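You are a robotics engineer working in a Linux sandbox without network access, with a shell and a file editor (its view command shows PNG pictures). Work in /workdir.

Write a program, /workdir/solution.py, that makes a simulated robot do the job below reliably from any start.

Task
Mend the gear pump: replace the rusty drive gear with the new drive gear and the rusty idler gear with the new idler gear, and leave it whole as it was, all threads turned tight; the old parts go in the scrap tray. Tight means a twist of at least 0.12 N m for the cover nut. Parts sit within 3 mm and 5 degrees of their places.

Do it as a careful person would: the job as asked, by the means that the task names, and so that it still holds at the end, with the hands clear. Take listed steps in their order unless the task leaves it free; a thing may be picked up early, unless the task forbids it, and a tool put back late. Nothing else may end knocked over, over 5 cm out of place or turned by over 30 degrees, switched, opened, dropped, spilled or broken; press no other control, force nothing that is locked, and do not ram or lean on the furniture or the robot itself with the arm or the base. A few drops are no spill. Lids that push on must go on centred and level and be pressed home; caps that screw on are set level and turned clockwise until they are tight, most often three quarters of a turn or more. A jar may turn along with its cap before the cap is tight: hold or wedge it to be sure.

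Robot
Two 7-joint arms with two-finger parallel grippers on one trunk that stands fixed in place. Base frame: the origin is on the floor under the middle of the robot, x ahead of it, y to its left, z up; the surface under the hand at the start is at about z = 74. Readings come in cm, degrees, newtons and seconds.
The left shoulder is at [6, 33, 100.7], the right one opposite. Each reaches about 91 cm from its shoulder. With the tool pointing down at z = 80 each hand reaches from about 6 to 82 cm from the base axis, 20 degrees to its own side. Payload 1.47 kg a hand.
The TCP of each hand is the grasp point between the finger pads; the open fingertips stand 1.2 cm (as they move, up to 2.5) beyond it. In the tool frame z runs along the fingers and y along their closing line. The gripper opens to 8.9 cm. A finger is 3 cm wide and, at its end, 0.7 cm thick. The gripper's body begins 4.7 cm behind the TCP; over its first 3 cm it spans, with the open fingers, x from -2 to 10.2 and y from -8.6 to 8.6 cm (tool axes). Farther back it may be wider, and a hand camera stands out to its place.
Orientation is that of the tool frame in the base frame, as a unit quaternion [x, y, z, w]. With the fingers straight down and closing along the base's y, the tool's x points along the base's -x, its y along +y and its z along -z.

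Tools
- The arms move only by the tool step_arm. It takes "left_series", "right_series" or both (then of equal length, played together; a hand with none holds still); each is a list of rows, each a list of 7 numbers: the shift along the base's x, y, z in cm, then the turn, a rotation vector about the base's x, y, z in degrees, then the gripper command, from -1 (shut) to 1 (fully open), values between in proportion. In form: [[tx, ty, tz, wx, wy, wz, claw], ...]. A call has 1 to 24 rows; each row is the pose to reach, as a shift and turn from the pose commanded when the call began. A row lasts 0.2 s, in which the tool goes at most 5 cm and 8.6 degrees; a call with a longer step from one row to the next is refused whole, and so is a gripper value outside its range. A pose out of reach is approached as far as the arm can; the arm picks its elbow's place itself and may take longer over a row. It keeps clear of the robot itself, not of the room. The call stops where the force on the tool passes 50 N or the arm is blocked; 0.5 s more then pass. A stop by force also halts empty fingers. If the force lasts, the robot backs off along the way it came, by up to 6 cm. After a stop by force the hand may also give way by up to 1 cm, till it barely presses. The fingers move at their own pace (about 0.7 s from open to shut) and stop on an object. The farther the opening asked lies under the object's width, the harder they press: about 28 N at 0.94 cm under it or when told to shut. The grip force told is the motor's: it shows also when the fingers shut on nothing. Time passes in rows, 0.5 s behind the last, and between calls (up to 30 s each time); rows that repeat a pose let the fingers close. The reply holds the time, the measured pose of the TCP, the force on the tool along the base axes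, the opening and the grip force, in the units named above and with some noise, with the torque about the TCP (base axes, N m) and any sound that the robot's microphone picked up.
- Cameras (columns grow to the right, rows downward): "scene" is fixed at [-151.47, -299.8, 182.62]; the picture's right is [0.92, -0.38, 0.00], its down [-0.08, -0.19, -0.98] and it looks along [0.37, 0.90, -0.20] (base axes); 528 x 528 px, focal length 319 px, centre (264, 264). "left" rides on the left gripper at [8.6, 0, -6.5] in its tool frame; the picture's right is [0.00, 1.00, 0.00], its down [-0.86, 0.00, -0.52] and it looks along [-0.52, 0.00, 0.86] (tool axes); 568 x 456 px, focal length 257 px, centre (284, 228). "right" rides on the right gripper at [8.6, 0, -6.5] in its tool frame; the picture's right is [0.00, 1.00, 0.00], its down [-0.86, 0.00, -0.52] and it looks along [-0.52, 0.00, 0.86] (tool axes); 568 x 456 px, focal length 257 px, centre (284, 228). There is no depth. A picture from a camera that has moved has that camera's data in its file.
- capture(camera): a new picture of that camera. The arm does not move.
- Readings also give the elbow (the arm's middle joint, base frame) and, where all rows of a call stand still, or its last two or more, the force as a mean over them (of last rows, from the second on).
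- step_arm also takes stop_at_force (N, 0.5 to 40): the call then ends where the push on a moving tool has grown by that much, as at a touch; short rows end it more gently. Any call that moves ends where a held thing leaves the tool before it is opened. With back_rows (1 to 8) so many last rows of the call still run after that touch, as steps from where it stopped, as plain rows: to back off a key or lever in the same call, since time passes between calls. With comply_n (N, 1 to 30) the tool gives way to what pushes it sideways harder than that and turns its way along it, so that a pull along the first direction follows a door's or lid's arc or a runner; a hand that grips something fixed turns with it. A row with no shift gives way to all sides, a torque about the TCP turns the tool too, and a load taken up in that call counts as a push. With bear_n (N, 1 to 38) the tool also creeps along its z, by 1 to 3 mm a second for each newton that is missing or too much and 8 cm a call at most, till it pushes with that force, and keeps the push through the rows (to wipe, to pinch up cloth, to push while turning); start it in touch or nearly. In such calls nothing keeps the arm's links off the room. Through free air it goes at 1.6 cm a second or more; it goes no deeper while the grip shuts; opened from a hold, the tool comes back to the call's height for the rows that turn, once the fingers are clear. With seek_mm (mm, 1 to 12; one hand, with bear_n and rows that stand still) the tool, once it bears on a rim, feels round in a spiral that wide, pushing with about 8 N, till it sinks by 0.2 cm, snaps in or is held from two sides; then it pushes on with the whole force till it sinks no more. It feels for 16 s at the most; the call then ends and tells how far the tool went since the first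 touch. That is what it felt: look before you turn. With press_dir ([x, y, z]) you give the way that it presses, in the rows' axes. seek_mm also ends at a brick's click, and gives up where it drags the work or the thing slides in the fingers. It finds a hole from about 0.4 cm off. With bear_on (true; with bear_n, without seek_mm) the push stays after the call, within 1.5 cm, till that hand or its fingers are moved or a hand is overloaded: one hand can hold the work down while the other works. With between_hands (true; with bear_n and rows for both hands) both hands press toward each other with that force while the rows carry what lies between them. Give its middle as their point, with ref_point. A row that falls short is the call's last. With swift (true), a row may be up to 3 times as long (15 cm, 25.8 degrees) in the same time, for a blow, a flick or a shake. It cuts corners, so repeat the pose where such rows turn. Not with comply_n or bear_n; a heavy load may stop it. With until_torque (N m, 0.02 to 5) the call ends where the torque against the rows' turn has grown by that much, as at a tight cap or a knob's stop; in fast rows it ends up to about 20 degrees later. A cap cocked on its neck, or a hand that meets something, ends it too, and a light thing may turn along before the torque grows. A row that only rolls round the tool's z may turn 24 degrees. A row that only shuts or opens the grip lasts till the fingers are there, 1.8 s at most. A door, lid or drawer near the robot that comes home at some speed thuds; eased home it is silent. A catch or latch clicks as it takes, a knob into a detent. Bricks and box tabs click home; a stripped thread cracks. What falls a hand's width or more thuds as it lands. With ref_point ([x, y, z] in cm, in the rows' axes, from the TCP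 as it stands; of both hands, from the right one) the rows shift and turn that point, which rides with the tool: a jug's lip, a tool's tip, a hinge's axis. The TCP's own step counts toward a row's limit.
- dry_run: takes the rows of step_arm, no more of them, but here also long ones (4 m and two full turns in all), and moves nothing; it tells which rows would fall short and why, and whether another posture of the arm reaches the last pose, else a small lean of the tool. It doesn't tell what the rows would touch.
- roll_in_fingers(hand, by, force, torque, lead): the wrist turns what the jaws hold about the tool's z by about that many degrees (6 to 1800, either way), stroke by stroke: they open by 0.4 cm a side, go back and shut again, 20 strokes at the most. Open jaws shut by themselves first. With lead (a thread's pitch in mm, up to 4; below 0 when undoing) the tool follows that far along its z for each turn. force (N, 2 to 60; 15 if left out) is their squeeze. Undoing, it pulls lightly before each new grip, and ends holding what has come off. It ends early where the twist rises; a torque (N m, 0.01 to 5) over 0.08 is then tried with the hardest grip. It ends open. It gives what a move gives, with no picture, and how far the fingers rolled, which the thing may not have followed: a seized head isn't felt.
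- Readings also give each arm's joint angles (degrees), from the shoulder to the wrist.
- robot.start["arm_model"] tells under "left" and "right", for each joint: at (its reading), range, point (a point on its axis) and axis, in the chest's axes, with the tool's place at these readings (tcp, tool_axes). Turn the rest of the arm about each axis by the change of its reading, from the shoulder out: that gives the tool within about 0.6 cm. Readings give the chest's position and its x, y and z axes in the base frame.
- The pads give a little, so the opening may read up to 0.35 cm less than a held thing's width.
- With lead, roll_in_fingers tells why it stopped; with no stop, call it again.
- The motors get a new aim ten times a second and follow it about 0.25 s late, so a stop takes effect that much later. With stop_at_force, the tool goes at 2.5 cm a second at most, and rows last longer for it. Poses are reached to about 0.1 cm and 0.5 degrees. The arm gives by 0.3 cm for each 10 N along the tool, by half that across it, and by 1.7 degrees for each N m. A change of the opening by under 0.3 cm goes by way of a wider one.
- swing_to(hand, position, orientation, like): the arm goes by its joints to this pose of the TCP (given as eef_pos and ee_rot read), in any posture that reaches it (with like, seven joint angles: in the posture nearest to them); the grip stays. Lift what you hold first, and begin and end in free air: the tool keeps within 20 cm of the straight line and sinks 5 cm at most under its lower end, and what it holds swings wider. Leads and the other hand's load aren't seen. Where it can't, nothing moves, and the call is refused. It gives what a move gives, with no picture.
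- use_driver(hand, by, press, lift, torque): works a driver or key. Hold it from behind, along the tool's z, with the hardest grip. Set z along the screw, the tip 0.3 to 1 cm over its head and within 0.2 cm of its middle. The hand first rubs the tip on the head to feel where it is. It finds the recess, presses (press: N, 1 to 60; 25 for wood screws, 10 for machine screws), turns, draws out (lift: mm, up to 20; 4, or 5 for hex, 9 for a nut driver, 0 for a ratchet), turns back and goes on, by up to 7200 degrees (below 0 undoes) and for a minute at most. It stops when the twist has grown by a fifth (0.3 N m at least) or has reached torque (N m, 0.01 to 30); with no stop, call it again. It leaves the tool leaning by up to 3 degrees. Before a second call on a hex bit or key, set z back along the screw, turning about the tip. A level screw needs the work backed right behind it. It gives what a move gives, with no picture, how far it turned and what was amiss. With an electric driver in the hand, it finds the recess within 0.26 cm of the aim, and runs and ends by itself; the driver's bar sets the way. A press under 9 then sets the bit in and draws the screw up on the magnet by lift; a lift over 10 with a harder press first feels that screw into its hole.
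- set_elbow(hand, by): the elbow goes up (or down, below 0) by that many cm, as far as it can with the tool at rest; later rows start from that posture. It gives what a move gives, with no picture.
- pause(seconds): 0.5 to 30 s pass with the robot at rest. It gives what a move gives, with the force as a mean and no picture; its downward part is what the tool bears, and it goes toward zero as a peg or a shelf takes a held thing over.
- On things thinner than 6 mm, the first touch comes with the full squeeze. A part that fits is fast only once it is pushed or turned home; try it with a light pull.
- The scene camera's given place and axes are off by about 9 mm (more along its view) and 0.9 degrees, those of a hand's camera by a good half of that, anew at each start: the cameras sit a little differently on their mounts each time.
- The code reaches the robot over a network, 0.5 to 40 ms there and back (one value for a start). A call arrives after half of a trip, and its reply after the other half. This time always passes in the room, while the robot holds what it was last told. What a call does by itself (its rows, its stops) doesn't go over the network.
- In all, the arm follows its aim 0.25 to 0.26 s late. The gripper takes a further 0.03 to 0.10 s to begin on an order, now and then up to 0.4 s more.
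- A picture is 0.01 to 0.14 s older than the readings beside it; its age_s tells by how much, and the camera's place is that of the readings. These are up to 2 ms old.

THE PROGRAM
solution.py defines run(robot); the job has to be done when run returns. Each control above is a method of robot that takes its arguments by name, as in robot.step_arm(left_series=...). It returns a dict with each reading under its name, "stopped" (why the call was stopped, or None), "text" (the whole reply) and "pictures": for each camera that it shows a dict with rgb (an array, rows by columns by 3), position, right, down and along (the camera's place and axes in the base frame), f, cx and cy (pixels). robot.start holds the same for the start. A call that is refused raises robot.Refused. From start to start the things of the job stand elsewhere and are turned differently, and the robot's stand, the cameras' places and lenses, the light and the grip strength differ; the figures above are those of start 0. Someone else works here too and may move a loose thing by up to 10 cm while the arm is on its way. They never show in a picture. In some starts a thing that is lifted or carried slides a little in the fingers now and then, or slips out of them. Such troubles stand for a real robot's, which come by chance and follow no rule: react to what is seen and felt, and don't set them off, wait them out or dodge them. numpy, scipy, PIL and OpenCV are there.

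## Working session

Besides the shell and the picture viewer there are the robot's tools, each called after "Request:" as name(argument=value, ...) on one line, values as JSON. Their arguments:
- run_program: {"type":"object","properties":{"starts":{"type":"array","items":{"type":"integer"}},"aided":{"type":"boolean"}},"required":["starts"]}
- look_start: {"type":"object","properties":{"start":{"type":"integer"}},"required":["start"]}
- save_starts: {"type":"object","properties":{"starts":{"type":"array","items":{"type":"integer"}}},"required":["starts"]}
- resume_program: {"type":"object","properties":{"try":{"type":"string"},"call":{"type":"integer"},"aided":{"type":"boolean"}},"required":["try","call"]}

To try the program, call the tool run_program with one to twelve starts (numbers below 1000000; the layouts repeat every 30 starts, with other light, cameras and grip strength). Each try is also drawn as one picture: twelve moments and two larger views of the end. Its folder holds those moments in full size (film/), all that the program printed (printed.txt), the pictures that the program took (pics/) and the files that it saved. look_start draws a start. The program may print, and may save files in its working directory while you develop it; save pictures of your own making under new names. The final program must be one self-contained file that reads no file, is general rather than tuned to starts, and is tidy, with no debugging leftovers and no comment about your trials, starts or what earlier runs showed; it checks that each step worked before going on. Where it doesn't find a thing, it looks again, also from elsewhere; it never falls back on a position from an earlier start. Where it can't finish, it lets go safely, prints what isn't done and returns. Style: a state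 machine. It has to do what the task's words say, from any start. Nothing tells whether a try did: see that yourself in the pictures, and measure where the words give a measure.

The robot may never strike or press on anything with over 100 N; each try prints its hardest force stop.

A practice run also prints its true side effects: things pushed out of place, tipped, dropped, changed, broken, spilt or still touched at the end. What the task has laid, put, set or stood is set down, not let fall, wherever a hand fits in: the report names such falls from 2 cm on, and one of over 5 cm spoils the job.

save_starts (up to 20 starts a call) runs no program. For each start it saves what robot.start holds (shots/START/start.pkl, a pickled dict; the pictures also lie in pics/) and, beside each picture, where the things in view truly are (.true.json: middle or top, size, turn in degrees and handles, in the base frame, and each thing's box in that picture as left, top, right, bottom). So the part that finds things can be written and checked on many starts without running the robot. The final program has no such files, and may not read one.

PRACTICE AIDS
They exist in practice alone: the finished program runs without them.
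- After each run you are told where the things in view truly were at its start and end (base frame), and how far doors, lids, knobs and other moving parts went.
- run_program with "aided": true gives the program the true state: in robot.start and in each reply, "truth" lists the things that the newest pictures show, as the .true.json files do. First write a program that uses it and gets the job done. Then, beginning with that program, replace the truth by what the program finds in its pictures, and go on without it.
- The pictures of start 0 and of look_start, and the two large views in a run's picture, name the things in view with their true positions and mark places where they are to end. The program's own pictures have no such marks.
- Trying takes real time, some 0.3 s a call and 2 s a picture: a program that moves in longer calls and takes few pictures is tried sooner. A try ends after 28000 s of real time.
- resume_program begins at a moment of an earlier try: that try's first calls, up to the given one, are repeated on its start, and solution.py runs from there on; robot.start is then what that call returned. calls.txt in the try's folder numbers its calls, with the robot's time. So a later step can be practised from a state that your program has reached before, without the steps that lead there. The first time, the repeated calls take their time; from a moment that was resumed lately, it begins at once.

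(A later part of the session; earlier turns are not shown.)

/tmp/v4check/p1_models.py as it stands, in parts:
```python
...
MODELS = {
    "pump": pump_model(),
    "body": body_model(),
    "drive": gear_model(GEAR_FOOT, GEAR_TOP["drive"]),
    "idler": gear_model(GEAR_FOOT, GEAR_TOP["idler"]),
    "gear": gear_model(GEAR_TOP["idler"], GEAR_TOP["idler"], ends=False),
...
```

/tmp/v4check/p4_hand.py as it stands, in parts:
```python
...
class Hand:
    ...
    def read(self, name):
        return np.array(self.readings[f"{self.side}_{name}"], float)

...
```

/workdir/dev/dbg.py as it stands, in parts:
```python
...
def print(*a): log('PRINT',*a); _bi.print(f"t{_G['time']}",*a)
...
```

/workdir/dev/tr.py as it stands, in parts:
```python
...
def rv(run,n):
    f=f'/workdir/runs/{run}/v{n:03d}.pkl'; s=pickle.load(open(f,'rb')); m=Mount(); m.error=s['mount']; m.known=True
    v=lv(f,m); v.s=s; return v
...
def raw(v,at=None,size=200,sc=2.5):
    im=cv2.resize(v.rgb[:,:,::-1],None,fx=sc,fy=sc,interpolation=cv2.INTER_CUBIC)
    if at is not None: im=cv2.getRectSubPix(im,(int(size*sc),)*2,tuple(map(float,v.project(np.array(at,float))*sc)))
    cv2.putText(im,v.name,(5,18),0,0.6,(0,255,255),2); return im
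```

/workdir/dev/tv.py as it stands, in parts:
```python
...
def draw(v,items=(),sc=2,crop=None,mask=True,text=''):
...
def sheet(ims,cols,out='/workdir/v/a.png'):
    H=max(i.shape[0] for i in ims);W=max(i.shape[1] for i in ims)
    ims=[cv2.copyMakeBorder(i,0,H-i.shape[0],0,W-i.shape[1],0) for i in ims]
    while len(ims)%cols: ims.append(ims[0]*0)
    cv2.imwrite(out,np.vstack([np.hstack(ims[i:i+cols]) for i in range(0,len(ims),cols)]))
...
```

```bash
cd /workdir; ls runs | head -50; cat dev/lg.sh dev/tr.py dev/tv.py dev/dbg.py dev/xs.py; cat runs/023_start20/printed.txt; cat runs/023_start29/printed.txt
```

```text
008_start1
008_start18
008_start23
008_start27
008_start28
008_start37
008_start70
008_start8
009_start27
016_start10
016_start15
016_start18
016_start2
016_start22
016_start28
016_start5
016_start7
017_start0
017_start1
017_start10
017_start11
017_start18
017_start19
017_start2
017_start23
017_start28
017_start3
017_start6
017_start9
018_start12
018_start13
018_start14
018_start16
018_start17
018_start18
018_start7
018_start9
023_start18
023_start20
023_start21
023_start24
023_start25
023_start26
023_start28
023_start29
#!/bin/bash
# lg.sh run from_call to_call [width]
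awk -v a=$2 -v b=$3 '{s=substr($0,2); n=s+0; if ($0 !~ /^\[/ || (n>=a && n<=b)) print}' /workdir/runs/$1/log.txt | sed -e 's/; the commanded pose is now the measured one//; s/stop_at_force/saf/' | cut -c1-${4:-220}
import pickle,glob,os,json,time,sys
D=os.path.dirname(os.path.abspath(__file__))
exec(open(D+'/tv.py').read())
for f in ['p4_hand.py','p5_scene.py','p6_job.py']: exec(compile(open(D+'/'+f).read(),f,'exec'))
def rv(run,n):
    f=f'/workdir/runs/{run}/v{n:03d}.pkl'; s=pickle.load(open(f,'rb')); m=Mount(); m.error=s['mount']; m.known=True
    v=lv(f,m); v.s=s; return v
def known(v,without=(),hand=True):
    s=v.s; K=[(MODELS['body'],s['pump'])]+[(MODELS[n],P) for n,P in s['fixtures'].items()]
    for n,k,w,P in s['parts']:
        if n in without or w=='lost': continue
        if w=='hand':
            if hand: K.append((MODELS[k],v.tool@P))
        else: K.append((MODELS[k],P))
    return K
def tru(v,name): return [t for t in v.truth or [] if name in t['name']]
def raw(v,at=None,size=200,sc=2.5):
    im=cv2.resize(v.rgb[:,:,::-1],None,fx=sc,fy=sc,interpolation=cv2.INTER_CUBIC)
    if at is not None: im=cv2.getRectSubPix(im,(int(size*sc),)*2,tuple(map(float,v.project(np.array(at,float))*sc)))
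    cv2.putText(im,v.name,(5,18),0,0.6,(0,255,255),2); return im
import pickle,glob,os,json,time,sys
D=os.path.dirname(os.path.abspath(__file__))
for f in ['p0_head.py','p1_models.py','p2_vision.py','p3_find.py']:
    if os.path.exists(D+'/'+f): exec(compile(open(D+'/'+f).read(),f,'exec'))
np.set_printoptions(suppress=True,precision=3,linewidth=160)
def lv(f,mount):
    s=pickle.load(open(f,'rb'))
    v=View(s['pic'],mount,s['opening'] if 'opening' in s else s['last'][s['cam']+'_opening']); v.name=f.split('/')[-1][:-4]; v.truth=s.get('truth'); v.hand=s['cam']
    return v
def draw(v,items=(),sc=2,crop=None,mask=True,text=''):
    im=cv2.resize(v.rgb[:,:,::-1],None,fx=sc,fy=sc,interpolation=cv2.INTER_CUBIC)
    if mask:
        cs,_=cv2.findContours(cv2.resize(v.open_sky,None,fx=sc,fy=sc,interpolation=cv2.INTER_NEAREST),cv2.RETR_LIST,cv2.CHAIN_APPROX_NONE)
        cv2.drawContours(im,cs,-1,(255,0,255),1)
    c=None
    for m,P in items:
        _,uv,n=v.outline(m,P)
        if not len(uv): continue
        off,q=v.nearest_edges(uv,n,2.0)
        c=(uv.min(0)+uv.max(0))/2
        for p,o,qq in zip(uv,off,q):
            cv2.circle(im,tuple(np.round((p+0.5)*sc-0.5).astype(int).clip(-9999,9999).tolist()),1,(0,255,0) if qq>0.3 and abs(o)<1 else (0,0,255),-1)
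    if crop and c is not None: im=cv2.getRectSubPix(im,(int(crop*sc),int(crop*sc)),tuple(map(float,c.clip(0,[567,455])*sc)))
    cv2.putText(im,getattr(v,'name','')+' '+text,(5,18),0,0.6,(0,255,255),2)
    return im
def sheet(ims,cols,out='/workdir/v/a.png'):
    H=max(i.shape[0] for i in ims);W=max(i.shape[1] for i in ims)
    ims=[cv2.copyMakeBorder(i,0,H-i.shape[0],0,W-i.shape[1],0) for i in ims]
    while len(ims)%cols: ims.append(ims[0]*0)
    cv2.imwrite(out,np.vstack([np.hstack(ims[i:i+cols]) for i in range(0,len(ims),cols)]))
def pv(P): return np.r_[P[:3,3],rotvec(P)]
def load(s,names=None):
    cal=pickle.load(open(D+'/cal.pkl','rb')); M={}
    for side in 'LR':
        M[side]=Mount(); M[side].error=cal[s,side]; M[side].known=True
    V={}
    for f in sorted(glob.glob(f'{D}/../runs/008_start{s}/*[0-9].pkl')):
        n=f.split('/')[-1][:-4]
        if names and n not in names: continue
        V[n]=lv(f,M[pickle.load(open(f,'rb'))['cam'][0].upper()])
    st=pickle.load(open(f'{D}/../runs/008_start{s}/start.pkl','rb'))
    for side in ('left','right'):
        v=View(st['pictures'][side],M[side[0].upper()],8.9); v.name='s'+side[0].upper(); V[v.name]=v
    T=pickle.load(open(f'{D}/../runs/008_start{s}/truth.pkl','rb'))
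    return V,T
def ortho(v,frame,xr,yr,ppc=30):
    xs=np.arange(xr[0],xr[1],1/ppc); ys=np.arange(yr[0],yr[1],1/ppc)
    g=np.stack([*np.meshgrid(xs,ys,indexing='ij'),np.zeros((len(xs),len(ys)))],-1)
    im=sample(v.rgb[:,:,::-1].copy(),v.project(apply(frame,g))).copy()
    for x in range(int(np.ceil(xr[0])),int(xr[1])+1):
        for y in range(int(np.ceil(yr[0])),int(yr[1])+1):
            cv2.circle(im,(int((y-yr[0])*ppc),int((x-xr[0])*ppc)),2 if x%5==0 and y%5==0 else 1,(255,0,0) if x and y else (0,255,255),-1)
    return im

# ---- dev harness
import pickle as _pk, time as _tm, base64 as _b64, zlib as _zl, traceback as _tb, builtins as _bi, resource as _rs
np.set_printoptions(suppress=True,precision=2,linewidth=200)
_T0=_tm.time(); _LOG=open('log.txt','w'); _G={'calls':0,'time':0,'pics':0,'truth':None,'job':None}
def log(*a): _LOG.write(f"[{_G['calls']:3d} t{_G['time']:6.1f} r{_tm.time()-_T0:4.0f}] "+' '.join(map(str,a))+'\n'); _LOG.flush()
def print(*a): log('PRINT',*a); _bi.print(f"t{_G['time']}",*a)
def pv(P): return f"{P[:3,3]} {rotvec(P).round(1)}"
class _Proxy:
    def __init__(s,r): s._r=r; s.start=r.start; s.Refused=r.Refused
    def __getattr__(s,n):
        f=getattr(s._r,n)
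        def g(**k):
            if n=='step_arm' and len(k)==1 and globals().get('SLIP'):
                (key,rows),=k.items(); H=getattr(_G['job'],key[:-7])
                if H.part and _G.get('fresh') and len(rows)>2 and _G.get('state') in('set_aside','scrap','mount'):
                    _G['fresh']=False; rng=_G.setdefault('rng',np.random.default_rng(int(abs(s.start['left_eef_pos'][0])*100)+globals().get('SEED',0)))
                    if rng.random()<SLIP.get(H.part.kind,0) and _G.get('nslip',{}).get(id(H.part),0)<2:
                        _G.setdefault('nslip',{}); _G['nslip'][id(H.part)]=_G['nslip'].get(id(H.part),0)+1
                        at=min(int(rng.integers(0,len(rows))),21); rows=(rows+rows[-1:]*2)[:at+3]
                        rows=[r[:6]+[-1 if i<at else 2*(H.grip.width+1.0)/8.9-1] for i,r in enumerate(rows)]
                        log('INJECT',H.part.name,'row',at,'of',len(k[key])); f(**{key:rows}); _G['calls']+=2
                        r=f(**{key:[[0,0,0,0,0,0,-1]]*2}); r['stopped']='injected'; _G['time']=r['time']; return r
            try: r=f(**k)
            except s.Refused as e:
                log('REFUSED',n,e); raise
            finally: _G['calls']+=1
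            if n=='dry_run':
                if 'every row is in reach' not in r: log('   dry',str(r)[:160])
                return r
            _G['time']=r.get('time',_G['time'])
            if n=='capture':
                _G['truth']=r.get('truth'); return r
            side=k.get('hand') or ('left' if 'left_series' in k else 'right' if 'right_series' in k else None)
            if side:
                o={a:b for a,b in k.items() if 'series' not in a and a not in('hand','like','position','orientation')}
                snd=[f'{a}={b}' for a,b in r.items() if 'sound' in a or 'heard' in a]
                log(f"   {n[:5]} {side[0]} n{len(k.get(side+'_series',[]))}",o or '',np.array(r[side+'_eef_pos']),'F',r.get(side+'_mean force',r[side+'_contact_force']),'T',r[side+'_wrist_torque'],'op',r[side+'_opening'],r[side+'_gripper_force'],'j',np.round(r[side+'_joint angles']).astype(int).tolist(),(r['stopped'] or '').replace('the force on the tool changed by as much as was asked; the commanded pose now','FORCE;')[:150],*snd)
            if 'seek_mm' in k: log('   TEXT',r['text'][:400].replace('\n',' | '))
            return r
        return g
def _wrap(cls,name,after):
    f=getattr(cls,name)
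    def g(s,*a,**k):
        r=f(s,*a,**k); after(s,r,*a,**k); return r
    g.__name__=name; setattr(cls,name,g)
_look=Hand.look
def _look2(s):
    v=_look(s); _G['pics']+=1; v.n=_G['pics']; j=_G['job']
    pic={'rgb':v.rgb,'f':v.focal,'cx':v.centre[0]+.5,'cy':v.centre[1]+.5,'position':v.reported[:3,3],'right':v.reported[:3,0],'down':v.reported[:3,1],'along':v.reported[:3,2]}
    _pk.dump({'pic':pic,'cam':s.side,'opening':v.opening,'truth':_G['truth'],'mount':s.mount.error,'pump':j.scene.pump,'fixtures':dict(j.scene.fixtures),'level':j.scene.level,'parts':[(p.name,p.kind,p.where,p.pose) for p in j.scene.parts]},open(f"v{v.n:03d}.pkl",'wb'))
    log('  LOOK',v.n,s.side,'aim-tool',difference(s.aim,s.tool)); return v
Hand.look=_look2
def _truth(name):
    return ' | '.join(f"{t['centre']} y{t['yaw']} t{t['tilt']}" for t in (_G['truth'] or []) if t['name']==name)
_bf=best_fit
def best_fit(model,views,starts,slack,others=(),held=False):
    t=_tm.time(); r=_bf(model,views,starts,slack,others,held); part=_G['job'].part
    P=views[0].tool@r[0] if held else r[0]; c=(model.corners[:,2].min()+model.corners[:,2].max())/2
    log('  REFIT',part.name,'held' if held else 'seated' if slack is SEATED else '','score %.2f'%r[1],'change',(r[0]-starts[0])[:3,3],rotvec(r[0]@inv(starts[0])).round(1),'mid',apply(P,[0,0,c]),'y%.1f t%.1f'%(heading(P[:3,0]),angle_between(P[:3,2],Z)),'TRUE',_truth(part.name),'%.1fs'%(_tm.time()-t))
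    return r
_wrap(Repair,'load_has_slid',lambda s,r,h: r and log('  SLID'))
_wrap(Repair,'tray_has_moved',lambda s,r,h: log('  TRAY moved',r,pv(s.scene.fixtures['tray']),'TRUE',_truth('scrap tray')))
_wrap(Repair,'examine',lambda s,r,spot,rad,w: log('  EXAMINE',spot,rad,r,[(p.name,p.where) for p in w]))
_wrap(Repair,'reach_for',lambda s,r,part,*a: log('  GRIP',r[0].side,'width',r[1].width,'mounts',r[1].mounts,'lean in part %.0f'%angle_between(r[1].tool[:3,2],-Z),'twist,lean',*np.round([(t:=r[0].twist_and_lean(r[0].aim))[0],np.linalg.norm(t[1])]),'gaps',s.scene.gaps(hand_points(r[1].clear),[part.pose@r[1].tool]).min().round(2)))
_wrap(Repair,'carry_over',lambda s,r,h,pl: log('  PLACE',r[:3,3],'tilt %.0f'%angle_between(r[:3,2],Z),'twist,lean',*np.round([(t:=h.twist_and_lean(h.aim))[0],np.linalg.norm(t[1])]),'cam %.1f'%h.aim[2,0]))
_wrap(Hand,'take',lambda *a: _G.update(fresh=True))
def _wrapf(name,fmt):
    f=globals()[name]
    def g(*a,**k):
        t=_tm.time(); r=f(*a,**k); log('  '+name.upper(),fmt(r,*a),'%.1fs'%(_tm.time()-t)); return r
    globals()[name]=g
_wrapf('calibrate',lambda r,views,p:f"{pv(r[0])} score {r[1]:.2f} mount {pv(views[0].mount.error)}")
_wrapf('find_fixture',lambda r,name,*a:f"{name} {pv(r[0])} {r[1]:.2f}")
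_wrapf('strangers',lambda r,*a:[p[:2].tolist() for p in r])
_wrapf('find_gear',lambda r,*a:f"{r[0]} {r[1][:3,3]} axis {r[1][:3,2]} {r[2]:.2f} TRUE {_truth(_G['job'].part.name if _G['job'].jobs else 'new '+r[0]+' gear')}")
for _n in ('find_flat','find_nut','find_cocked'): _wrapf(_n,lambda r,*a:f"{pv(r[0])} {r[1]:.2f} TRUE {_truth(_G['job'].part.name)}")
_wrapf('colour_fits',lambda r,v,p,*a:f'{p.name} {r}')
_wrapf('find_pump',lambda r,*a:[(p[:2,3].round(1).tolist(),round(s,2)) for p,s in r])
def _dump(j,name):
    sc=j.scene; ix=lambda p: None if p is None else sc.parts.index(p)
    if j.jobs is None: return
    d={'state':name,'pump':sc.pump,'fixtures':sc.fixtures,'bare':np.minimum(sc.bare*10,255).astype(np.uint8),'parts':[{k:v for k,v in vars(p).items() if k!='model'} for p in sc.parts],'jobs':[(ix(p),g) for p,g in j.jobs],'pics':_G['pics'],'calls':_G['calls'],
       'hands':[{'error':h.mount.error,'aim':h.aim,'asked':h.asked,'part':ix(h.part),'grip':tuple(h.grip) if h.grip else None,'parked':h.parked,'deliveries':h.deliveries} for h in j.hands],'readings':{k:v for k,v in j.left.readings.items() if k not in('pictures','truth','text')}}
    open(f"s{_G['calls']:04d}_{name}.b64",'w').write(_b64.b64encode(_zl.compress(_pk.dumps(d))).decode())
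def _restore(robot,blob):
    d=_pk.loads(_zl.decompress(_b64.b64decode(blob))); j=Repair.__new__(Repair); j.robot=robot; j.scene=sc=Scene(); j.views=[]; j.setbacks=0; j.skipped=[]; j.dice=np.random.default_rng(0)
    rd=d['readings']; j.hands=j.left,j.right=[Hand(robot,s,rd) for s in('left','right')]
    sc.set_pump(d['pump']); sc.fixtures=d['fixtures']; sc.bare=d['bare']/10; sc.inland=inland(sc.bare)
    for p,v in zip(sc.parts,d['parts']):
        vars(p).update({k:x for k,x in v.items() if k in('pose','where','seat','fumbles')})
        if p in sc.new and p.where=='bench': p.where='loose'
    j.jobs=[(sc.parts[i],g) for i,g in d['jobs']]; _G['pics']=d['pics']; _G['calls']=d['calls']
    for h,v in zip(j.hands,d['hands']):
        h.mount.error=v['error']; h.mount.known=True; h.aim=v['aim']; h.asked=v['asked']; h.parked=v['parked']; h.settled=False; h.deliveries=v.get('deliveries',1)
        h.part=None if v['part'] is None else sc.parts[v['part']]; h.grip=Grip(*v['grip']) if v['grip'] else None
    return j,d['state']
def _state(name):
    f=getattr(Repair,name)
    def g(s):
        _G['state']=name
        if name!='choose':
            log('STATE',name,s.part.name if s.jobs else '','rss',_rs.getrusage(_rs.RUSAGE_SELF).ru_maxrss>>10); _dump(s,name)
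            if _tm.time()-_T0>globals().get('LIMIT',4000): log('TIME LIMIT'); return None
            if globals().get('STOP') and STOP(s,name): return None
        try: return f(s)
        except Trouble: raise
        except Exception: log(_tb.format_exc()); raise
    g.__name__=name; setattr(Repair,name,g)
for _n in 'find_pump calibrate survey hunt choose pick_up drag set_aside scrap mount unscrew tighten hand_over recover inspect finish give_up'.split():
    if hasattr(Repair,_n): _state(_n)
def run(robot):
    robot=_Proxy(robot)
    if globals().get('BLOB'):
        def far(b):
            r=_pk.loads(_zl.decompress(_b64.b64decode(b)))['readings']
            return sum(np.linalg.norm(np.subtract(r[s+'_eef_pos'],robot.start[s+'_eef_pos'])) for s in('left','right'))
        j,st=_restore(robot,min(BLOB.split(),key=far))
    else: j,st=Repair(robot),'find_pump'
    _G['job']=j
    if globals().get('SCRIPT'): return SCRIPT(j)
    j.run(getattr(j,st))
SLIP={'nut':0.3,'plate':0.3,'cover':0.3,'drive':0.35,'idler':0.35}; SEED=2; LIMIT=4000
t176.9 In set_aside: the cover nut slipped out of the fingers
t307.0 In set_aside: the cover nut slipped out of the fingers
t350.3 In drag: the cover nut was out of the fingers' reach, and has been dragged
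t384.4 In drag: the cover nut was out of the fingers' reach, and has been dragged
t419.0 In drag: the cover nut was out of the fingers' reach, and has been dragged
t449.1 In drag: the cover nut was out of the fingers' reach, and has been dragged
t578.7 In scrap: the rusty idler gear slipped out of the fingers
t665.4 In mount: the new drive gear slipped out of the fingers
t873.5 In hunt: the new drive gear is not to be seen
t1075.5 In hunt: the new drive gear is not to be seen
t1305.6 In hunt: the new drive gear is not to be seen
t1543.2 In hunt: the new drive gear is not to be seen
t1847.6 In hunt: the new drive gear is not to be seen
t2109.7 In hunt: the new drive gear is not to be seen
t2339.1 In drag: the new drive gear was out of the fingers' reach, and has been dragged
t2537.8 In hunt: the new drive gear is not to be seen
t2551.1 Not done: new drive gear to the pump; new idler gear to the pump; wear plate to the pump; pump cover to the pump; cover nut to the pump; cover nut to the pump.
t293.4 In set_aside: the pump cover slipped out of the fingers
t349.6 In set_aside: the wear plate slipped out of the fingers
t499.9 In mount: the new idler gear slipped out of the fingers
t679.1 In mount: the pump cover does not go home
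t777.1 In mount: the pump cover does not go home
t781.5 In set_aside: no hand has a clear way there
t782.8 In set_aside: no hand has a clear way there
t782.8 In set_aside: no hand has a clear way there
t782.8 In set_aside: no hand has a clear way there
t782.8 In set_aside: no hand has a clear way there
t782.8 In set_aside: no hand has a clear way there
t782.8 In set_aside: no hand has a clear way there
t782.8 In finish: no hand has a clear way there
t789.0 Not done: pump cover to the pump; cover nut to the pump; cover nut to the pump.
```

```bash
cd /workdir; grep -nE "STATE|INJECT|PRINT|EXAMINE|FIND_|STRANGERS|GRIP|PLACE|COLOUR" runs/023_start20/log.txt | awk '/INJECT new drive/{f=1} f' | cut -c1-230 | head -90; ls runs/023_start20 | head -20; ls runs/023_start20/film
```

```text
420:[394 t 661.9 r 890] INJECT new drive gear row 5 of 6
421:[396 t 665.4 r 893] PRINT In mount: the new drive gear slipped out of the fingers
422:[396 t 665.4 r 893] STATE recover new drive gear rss 341
424:[397 t 666.7 r 894] STATE hunt new drive gear rss 341
431:[409 t 676.1 r 907]   FIND_GEAR idler [50.09 19.18 75.82] axis [-1.   -0.01  0.05] 0.21 TRUE [74.7, 23.7, 76.3] y-89.0 t79 3.5s
432:[409 t 676.1 r 911]   FIND_GEAR idler [50.14 20.96 77.18] axis [-1.   -0.    0.05] 0.24 TRUE [74.7, 23.7, 76.3] y-89.0 t79 3.2s
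433:[409 t 676.1 r 914]   FIND_GEAR idler [51.46 16.32 82.81] axis [-0.02  0.84 -0.54] 0.18 TRUE [74.7, 23.7, 76.3] y-89.0 t79 3.6s
435:[409 t 676.1 r 923]   FIND_COCKED [57.12 17.78 80.5 ] [-16.1 -13.5   8.3] 0.15 TRUE [74.7, 23.7, 76.3] y-89.0 t79 7.6s
436:[409 t 676.1 r 923]   EXAMINE [47.49 17.66 74.04] 4.0 False [('new drive gear', 'lost')]
437:[409 t 676.1 r 923]   STRANGERS [[58.5, -35.0], [57.5, -25.0]] 0.1s
445:[423 t 708.4 r 954]   FIND_GEAR idler [ 59.54 -24.97  76.03] axis [-0.93  0.06 -0.37] 0.13 TRUE [74.7, 23.7, 76.3] y-89.0 t79 3.3s
446:[423 t 708.4 r 954]   EXAMINE [ 57.5  -25.    74.04] 2.5 False [('new drive gear', 'lost')]
454:[436 t 723.8 r 971]   FIND_GEAR idler [ 60.5  -33.55  75.95] axis [-0.01  1.   -0.09] 0.11 TRUE [74.7, 23.7, 76.3] y-89.0 t79 2.8s
455:[436 t 723.8 r 971]   EXAMINE [ 58.5  -35.    74.04] 2.5 False [('new drive gear', 'lost')]
463:[450 t 739.9 r 992]   FIND_GEAR idler [53.62 25.15 76.12] axis [0.21 0.95 0.21] 0.20 TRUE [74.7, 23.7, 76.3] y-89.0 t79 4.7s
464:[450 t 739.9 r 997]   FIND_GEAR idler [51.42 24.91 77.03] axis [ 0.05 -0.88 -0.48] 0.20 TRUE [74.7, 23.7, 76.3] y-89.0 t79 4.4s
465:[450 t 739.9 r1001]   FIND_GEAR idler [53.18 21.76 82.85] axis [ 0.92 -0.01 -0.39] 0.23 TRUE [74.7, 23.7, 76.3] y-89.0 t79 4.5s
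467:[450 t 739.9 r1010]   FIND_COCKED [57.72 18.02 79.41] [ -1.6 -10.5  15.1] 0.17 TRUE [74.7, 23.7, 76.3] y-89.0 t79 7.8s
468:[450 t 739.9 r1010]   EXAMINE [55.98 18.55 74.04] 8.0 False [('new drive gear', 'lost')]
476:[463 t 774.0 r1043]   FIND_GEAR idler [41.36 -2.14 76.4 ] axis [0.51 0.86 0.01] 0.43 TRUE  4.7s
477:[463 t 774.0 r1048]   FIND_GEAR idler [41.36 -2.14 76.4 ] axis [0.51 0.86 0.01] 0.43 TRUE  4.4s
478:[463 t 774.0 r1048]   COLOUR_FITS rusty idler gear True 0.1s
479:[463 t 774.0 r1048]   COLOUR_FITS new idler gear False 0.1s
480:[463 t 774.0 r1053]   FIND_GEAR drive [44.34 -8.88 76.54] axis [-0.49  0.83 -0.27] 0.46 TRUE  4.6s
481:[463 t 774.0 r1057]   FIND_GEAR drive [44.34 -8.88 76.54] axis [-0.49  0.83 -0.27] 0.46 TRUE  4.3s
482:[463 t 774.0 r1057]   COLOUR_FITS rusty drive gear True 0.1s
483:[463 t 774.0 r1057]   COLOUR_FITS new drive gear False 0.1s
484:[463 t 774.0 r1062]   FIND_GEAR idler [51.01 -1.98 76.45] axis [-0.92 -0.   -0.38] 0.24 TRUE  4.5s
485:[463 t 774.0 r1066]   FIND_GEAR idler [ 50.71 -13.46  76.57] axis [ 0.86 -0.07  0.51] 0.24 TRUE  4.3s
486:[463 t 774.0 r1066]   EXAMINE [45.   -7.62 74.01] 8.0 False [('new drive gear', 'lost')]
500:[489 t 828.0 r1112]   STRANGERS [[69.0, 24.0]] 0.3s
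508:[503 t 842.8 r1130]   FIND_GEAR idler [71.87 23.72 76.41] axis [-0.86 -0.15 -0.48] 0.22 TRUE [74.7, 23.7, 76.3] y-89.0 t79 2.3s
509:[503 t 842.8 r1130]   EXAMINE [69.   24.   74.04] 2.5 False [('new drive gear', 'lost')]
516:[515 t 855.5 r1149]   FIND_GEAR idler [64.92 -3.07 75.91] axis [1.   0.   0.09] 0.44 TRUE [74.7, 23.7, 76.3] y-89.0 t79 3.7s
517:[515 t 855.5 r1152]   FIND_GEAR idler [65.21 -6.2  79.56] axis [-0.73 -0.   -0.68] 0.22 TRUE [74.7, 23.7, 76.3] y-89.0 t79 3.4s
518:[515 t 855.5 r1152]   COLOUR_FITS rusty idler gear False 0.1s
519:[515 t 855.5 r1153]   COLOUR_FITS new idler gear True 0.1s
520:[515 t 855.5 r1153]   EXAMINE [62.98 -0.39 73.94] 7.0 False [('new drive gear', 'lost')]
527:[527 t 873.5 r1176]   FIND_GEAR idler [ 64.84 -17.01  75.82] axis [ 1.   -0.    0.03] 0.41 TRUE  5.7s
528:[527 t 873.5 r1180]   FIND_GEAR idler [ 62.1  -17.9   79.57] axis [-0.02 -1.    0.01] 0.18 TRUE  4.3s
529:[527 t 873.5 r1180]   COLOUR_FITS rusty idler gear False 0.1s
530:[527 t 873.5 r1181]   COLOUR_FITS new idler gear True 0.1s
531:[527 t 873.5 r1181]   EXAMINE [ 63.   -14.39  73.95] 7.0 False [('new drive gear', 'lost')]
532:[527 t 873.5 r1181] PRINT In hunt: the new drive gear is not to be seen
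533:[527 t 873.5 r1181] STATE recover new drive gear rss 393
534:[527 t 873.5 r1181] STATE hunt new drive gear rss 393
541:[539 t 895.6 r1205]   FIND_GEAR idler [51.81 18.61 75.67] axis [-0.93  0.07 -0.37] 0.16 TRUE  3.8s
542:[539 t 895.6 r1208]   FIND_GEAR idler [45.24 21.46 76.81] axis [0.21 0.92 0.34] 0.16 TRUE  2.6s
543:[539 t 895.6 r1210]   FIND_GEAR idler [51.39 16.81 82.78] axis [-0.    0.82 -0.57] 0.20 TRUE  2.6s
545:[539 t 895.6 r1220]   FIND_COCKED [51.95 21.45 82.58] [ 5.9 -7.2  8.7] 0.14 TRUE  8.5s
546:[539 t 895.6 r1220]   EXAMINE [47.49 17.66 74.04] 4.0 False [('new drive gear', 'lost')]
547:[539 t 895.6 r1220]   STRANGERS [[83.5, -23.0], [79.5, -17.5]] 0.1s
554:[551 t 926.6 r1250]   FIND_GEAR idler [ 80.81 -17.92  76.01] axis [-0.82  0.01 -0.57] 0.13 TRUE  2.8s
555:[551 t 926.6 r1250]   EXAMINE [ 79.5  -17.5   74.04] 2.5 False [('new drive gear', 'lost')]
562:[563 t 939.9 r1270]   FIND_GEAR drive [52.46 23.74 76.44] axis [ 0.95 -0.   -0.3 ] 0.33 TRUE [74.7, 23.7, 76.3] y-89.0 t79 5.0s
563:[563 t 939.9 r1275]   FIND_GEAR idler [53.62 21.42 76.93] axis [-0.36 -0.93 -0.06] 0.26 TRUE [74.7, 23.7, 76.3] y-89.0 t79 4.5s
564:[563 t 939.9 r1279]   FIND_GEAR idler [54.46 24.8  82.83] axis [-0.95  0.    0.3 ] 0.25 TRUE [74.7, 23.7, 76.3] y-89.0 t79 4.3s
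566:[563 t 939.9 r1288]   FIND_COCKED [53.5  22.35 81.46] [ 5.1  7.5 -2.3] 0.18 TRUE [74.7, 23.7, 76.3] y-89.0 t79 7.8s
567:[563 t 939.9 r1288]   EXAMINE [55.98 18.55 74.04] 8.0 False [('new drive gear', 'lost')]
574:[575 t 974.9 r1324]   FIND_GEAR drive [44.38 -8.91 76.51] axis [-0.49  0.82 -0.28] 0.40 TRUE [74.7, 23.7, 76.3] y-89.0 t79 4.6s
575:[575 t 974.9 r1328]   FIND_GEAR idler [41.36 -2.17 76.45] axis [ 0.51  0.86 -0.  ] 0.41 TRUE [74.7, 23.7, 76.3] y-89.0 t79 4.1s
576:[575 t 974.9 r1332]   FIND_GEAR drive [44.4  -8.93 76.52] axis [-0.49  0.82 -0.28] 0.39 TRUE [74.7, 23.7, 76.3] y-89.0 t79 4.4s
577:[575 t 974.9 r1336]   FIND_GEAR drive [44.36 -8.88 76.55] axis [-0.49  0.82 -0.28] 0.44 TRUE [74.7, 23.7, 76.3] y-89.0 t79 4.1s
578:[575 t 974.9 r1341]   FIND_GEAR idler [ 41.8  -14.12  75.8 ] axis [-0.03 -0.9   0.44] 0.22 TRUE [74.7, 23.7, 76.3] y-89.0 t79 4.4s
579:[575 t 974.9 r1345]   FIND_GEAR idler [45.24  0.52 76.64] axis [-0.05  0.97  0.23] 0.18 TRUE [74.7, 23.7, 76.3] y-89.0 t79 4.3s
580:[575 t 974.9 r1345]   EXAMINE [44.96 -7.38 73.99] 8.0 False [('new drive gear', 'lost')]
595:[602 t1025.4 r1381]   STRANGERS [[70.0, 24.0]] 0.3s
603:[616 t1039.7 r1397]   FIND_GEAR idler [72.02 24.23 76.07] axis [ 0.12 -0.99 -0.08] 0.27 TRUE [74.7, 23.7, 76.3] y-89.0 t79 3.2s
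604:[616 t1039.7 r1398]   COLOUR_FITS rusty idler gear False 0.2s
605:[616 t1039.7 r1398]   COLOUR_FITS new idler gear True 0.1s
606:[616 t1039.7 r1400]   FIND_GEAR idler [72.13 23.6  76.25] axis [ 0.18 -0.98 -0.04] 0.25 TRUE [74.7, 23.7, 76.3] y-89.0 t79 2.6s
607:[616 t1039.7 r1400]   EXAMINE [70.   24.   74.04] 2.5 False [('new drive gear', 'lost')]
614:[628 t1057.5 r1418]   FIND_GEAR idler [64.78 -3.3  76.07] axis [-1.   -0.   -0.01] 0.39 TRUE [74.7, 23.7, 76.3] y-89.0 t79 3.8s
615:[628 t1057.5 r1422]   FIND_GEAR idler [63.21  3.45 79.74] axis [-0.    0.98 -0.2 ] 0.22 TRUE [74.7, 23.7, 76.3] y-89.0 t79 3.8s
616:[628 t1057.5 r1422]   COLOUR_FITS rusty idler gear False 0.2s
617:[628 t1057.5 r1422]   COLOUR_FITS new idler gear True 0.2s
618:[628 t1057.5 r1422]   EXAMINE [62.98 -0.39 73.94] 7.0 False [('new drive gear', 'lost')]
626:[641 t1075.5 r1444]   FIND_GEAR idler [ 62.11 -18.28  75.8 ] axis [ 0.   -0.98  0.21] 0.38 TRUE  4.9s
627:[641 t1075.5 r1447]   FIND_GEAR idler [66.78 -8.69 79.06] axis [ 1.    0.01 -0.01] 0.21 TRUE  3.7s
628:[641 t1075.5 r1447]   COLOUR_FITS rusty idler gear False 0.1s
629:[641 t1075.5 r1448]   COLOUR_FITS new idler gear True 0.1s
630:[641 t1075.5 r1448]   EXAMINE [ 63.   -14.39  73.95] 7.0 False [('new drive gear', 'lost')]
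631:[641 t1075.5 r1448] PRINT In hunt: the new drive gear is not to be seen
632:[641 t1075.5 r1448] STATE recover new drive gear rss 393
633:[641 t1075.5 r1448] STATE hunt new drive gear rss 393
640:[653 t1095.9 r1464]   FIND_GEAR idler [51.92 18.89 75.46] axis [-0.93  0.09 -0.36] 0.16 TRUE [74.7, 23.7, 76.3] y-89.0 t79 2.9s
641:[653 t1095.9 r1467]   FIND_GEAR idler [45.04 20.94 77.35] axis [0.13 0.88 0.47] 0.21 TRUE [74.7, 23.7, 76.3] y-89.0 t79 3.2s
642:[653 t1095.9 r1471]   FIND_GEAR idler [50.78 16.93 82.66] axis [-0.05 -0.86  0.51] 0.19 TRUE [74.7, 23.7, 76.3] y-89.0 t79 3.7s
644:[653 t1095.9 r1482]   FIND_COCKED [54.74 23.27 79.6 ] [20.9  0.5 -5.7] 0.15 TRUE [74.7, 23.7, 76.3] y-89.0 t79 9.2s
645:[653 t1095.9 r1482]   EXAMINE [47.49 17.66 74.04] 4.0 False [('new drive gear', 'lost')]
calls.txt
film
film.png
log.txt
pics
printed.txt
s0073_unscrew.b64
s0097_set_aside.b64
s0100_recover.b64
s0101_hunt.b64
s0113_pick_up.b64
s0121_set_aside.b64
s0131_unscrew.b64
s0158_set_aside.b64
s0161_recover.b64
s0162_hunt.b64
s0187_drag.b64
s0187_pick_up.b64
s0194_recover.b64
s0196_hunt.b64
00_0s.png
01_50s.png
02_140s.png
03_220s.png
04_349s.png
05_540s.png
06_863s.png
07_1068s.png
08_1336s.png
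09_1647s.png
10_2276s.png
11_2551s.png
```

```bash
cd /workdir; ./dev/lg.sh 023_start20 490 503 | grep -E "LOOK|EXAM"; ./dev/lg.sh 023_start20 603 616 | grep -E "LOOK|EXAM";  grep -n "FIND_FIXTURE" runs/023_start20/log.txt | head -5 | cut -c1-200
```

```text
[495 t 834.7 r1119]   LOOK 79 left aim-tool [-0.1   0.1  -0.32  0.09 -0.14  0.19]
[499 t 838.7 r1123]   LOOK 80 left aim-tool [-0.11 -0.02 -0.23 -0.05 -0.11  0.22]
[503 t 842.8 r1128]   LOOK 81 left aim-tool [-0.09 -0.06 -0.2  -0.07 -0.14  0.4 ]
[503 t 842.8 r1130]   EXAMINE [69.   24.   74.04] 2.5 False [('new drive gear', 'lost')]
[608 t1031.8 r1386]   LOOK 106 left aim-tool [ 0.2  -0.04 -0.23 -0.25  0.02  0.12]
[612 t1035.3 r1390]   LOOK 107 left aim-tool [-0.09  0.   -0.27 -0.01 -0.12  0.04]
[616 t1039.7 r1394]   LOOK 108 left aim-tool [-0.03 -0.06 -0.27  0.28  0.13  0.09]
[616 t1039.7 r1400]   EXAMINE [70.   24.   74.04] 2.5 False [('new drive gear', 'lost')]
33:[ 47 t  56.9 r  84]   FIND_FIXTURE leaflet [71.79 27.48 74.02] [  2.5 -63.    4. ] 0.59 9.2s
34:[ 47 t  56.9 r  89]   FIND_FIXTURE tray [44.94 -7.37 74.03] [0. 0. 0.] 0.70 4.7s
35:[ 47 t  56.9 r  92]   FIND_FIXTURE rack [62.84 -7.49 74.04] [-0.   0.  -0.1] 0.65 3.1s
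```

```bash
cd /workdir/dev; cat > t70.py <<'E'
exec(open('/workdir/dev/tr.py').read())
ims=[raw(rv('023_start20',n),(73.5,23.7,76.3),160,3) for n in (79,80,81,106,107,108)]
sheet(ims,3)
E
python3 -c "__file__='/workdir/dev/t70.py'; exec(open(__file__).read())"
```

```text
(no output)
```

View /workdir/v/a.png

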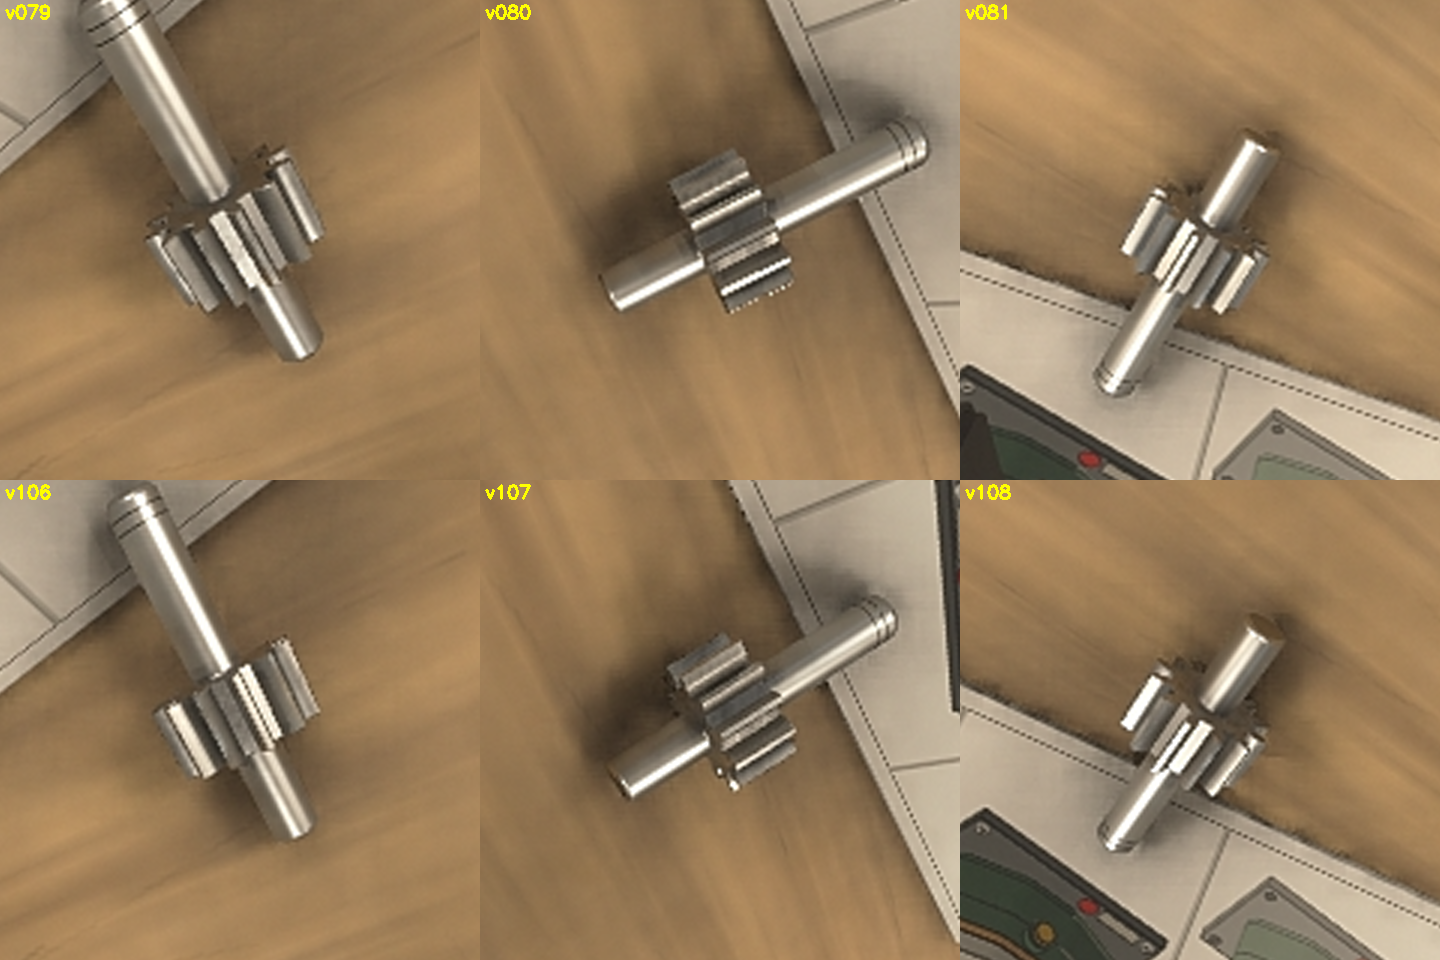

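```bash
cd /workdir/dev; cat > t70.py <<'E'
exec(open('/workdir/dev/tr.py').read())
for n in (1,2,3,4,5,6,10,20,40,60,79,106):
    v=rv('023_start20',n); print(n,[(t['name'],t['centre'],t['yaw'],t['tilt'],t.get('size')) for t in v.truth or [] if 'leaf' in t['name'] or 'sheet' in t['name'] or 'manual' in t['name']])
print([t['name'] for t in v.truth]); print(v.s['fixtures'])
ims=[draw(rv('023_start20',n),[(MODELS['leaflet'],v.s['fixtures']['leaflet'])],1.5) for n in (6,11,79,106)]
sheet(ims,2)
E
python3 -c "__file__='/workdir/dev/t70.py'; exec(open(__file__).read())"
```

```text
1 [('leaflet', [81.1, 28.3, 87.3], -86.0, 0, [42.0, 19.3, 26.5])]
2 [('leaflet', [81.1, 28.3, 87.3], -86.0, 0, [42.0, 19.3, 26.5])]
3 [('leaflet', [81.1, 28.3, 87.3], -86.0, 0, [42.0, 19.3, 26.5])]
4 [('leaflet', [81.1, 28.3, 87.3], -86.0, 0, [42.0, 19.3, 26.5])]
5 [('leaflet', [81.1, 28.3, 87.3], -86.0, 0, [42.0, 19.3, 26.5])]
6 [('leaflet', [81.1, 28.3, 87.3], -86.0, 0, [42.0, 19.3, 26.5])]
10 [('leaflet', [81.1, 28.3, 87.3], -86.0, 0, [42.0, 19.3, 26.5])]
20 [('leaflet', [81.1, 28.3, 87.3], -86.0, 0, [42.0, 19.3, 26.5])]
40 []
60 [('leaflet', [87.0, 29.3, 87.3], -79.0, 0, [42.0, 19.3, 26.5])]
79 [('leaflet', [87.0, 29.3, 87.3], -79.0, 0, [42.0, 19.3, 26.5])]
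106 [('leaflet', [87.0, 29.3, 87.3], -79.0, 0, [42.0, 19.3, 26.5])]
['new drive gear', 'wear plate', 'pump cover', 'cover nut', 'cover nut', 'rusty drive gear', 'rusty idler gear', 'scrap', 'leaflet', 'turning holder', 'scrap tray', 'boring holder']
{'leaflet': array([[ 0.453, -0.079, -0.888, 71.792],
       [ 0.035,  0.997, -0.07 , 27.484],
       [ 0.891,  0.   ,  0.454, 74.024],
       [ 0.   ,  0.   ,  0.   ,  1.   ]]), 'tray': array([[ 1.   , -0.002, -0.   , 44.987],
       [ 0.002,  1.   ,  0.   , -7.37 ],
       [ 0.   , -0.   ,  1.   , 73.992],
       [ 0.   ,  0.   ,  0.   ,  1.   ]]), 'rack': array([[ 1.   , -0.001, -0.   , 62.991],
       [ 0.001,  1.   ,  0.   , -7.389],
       [ 0.   , -0.   ,  1.   , 73.944],
       [ 0.   ,  0.   ,  0.   ,  1.   ]])}
```

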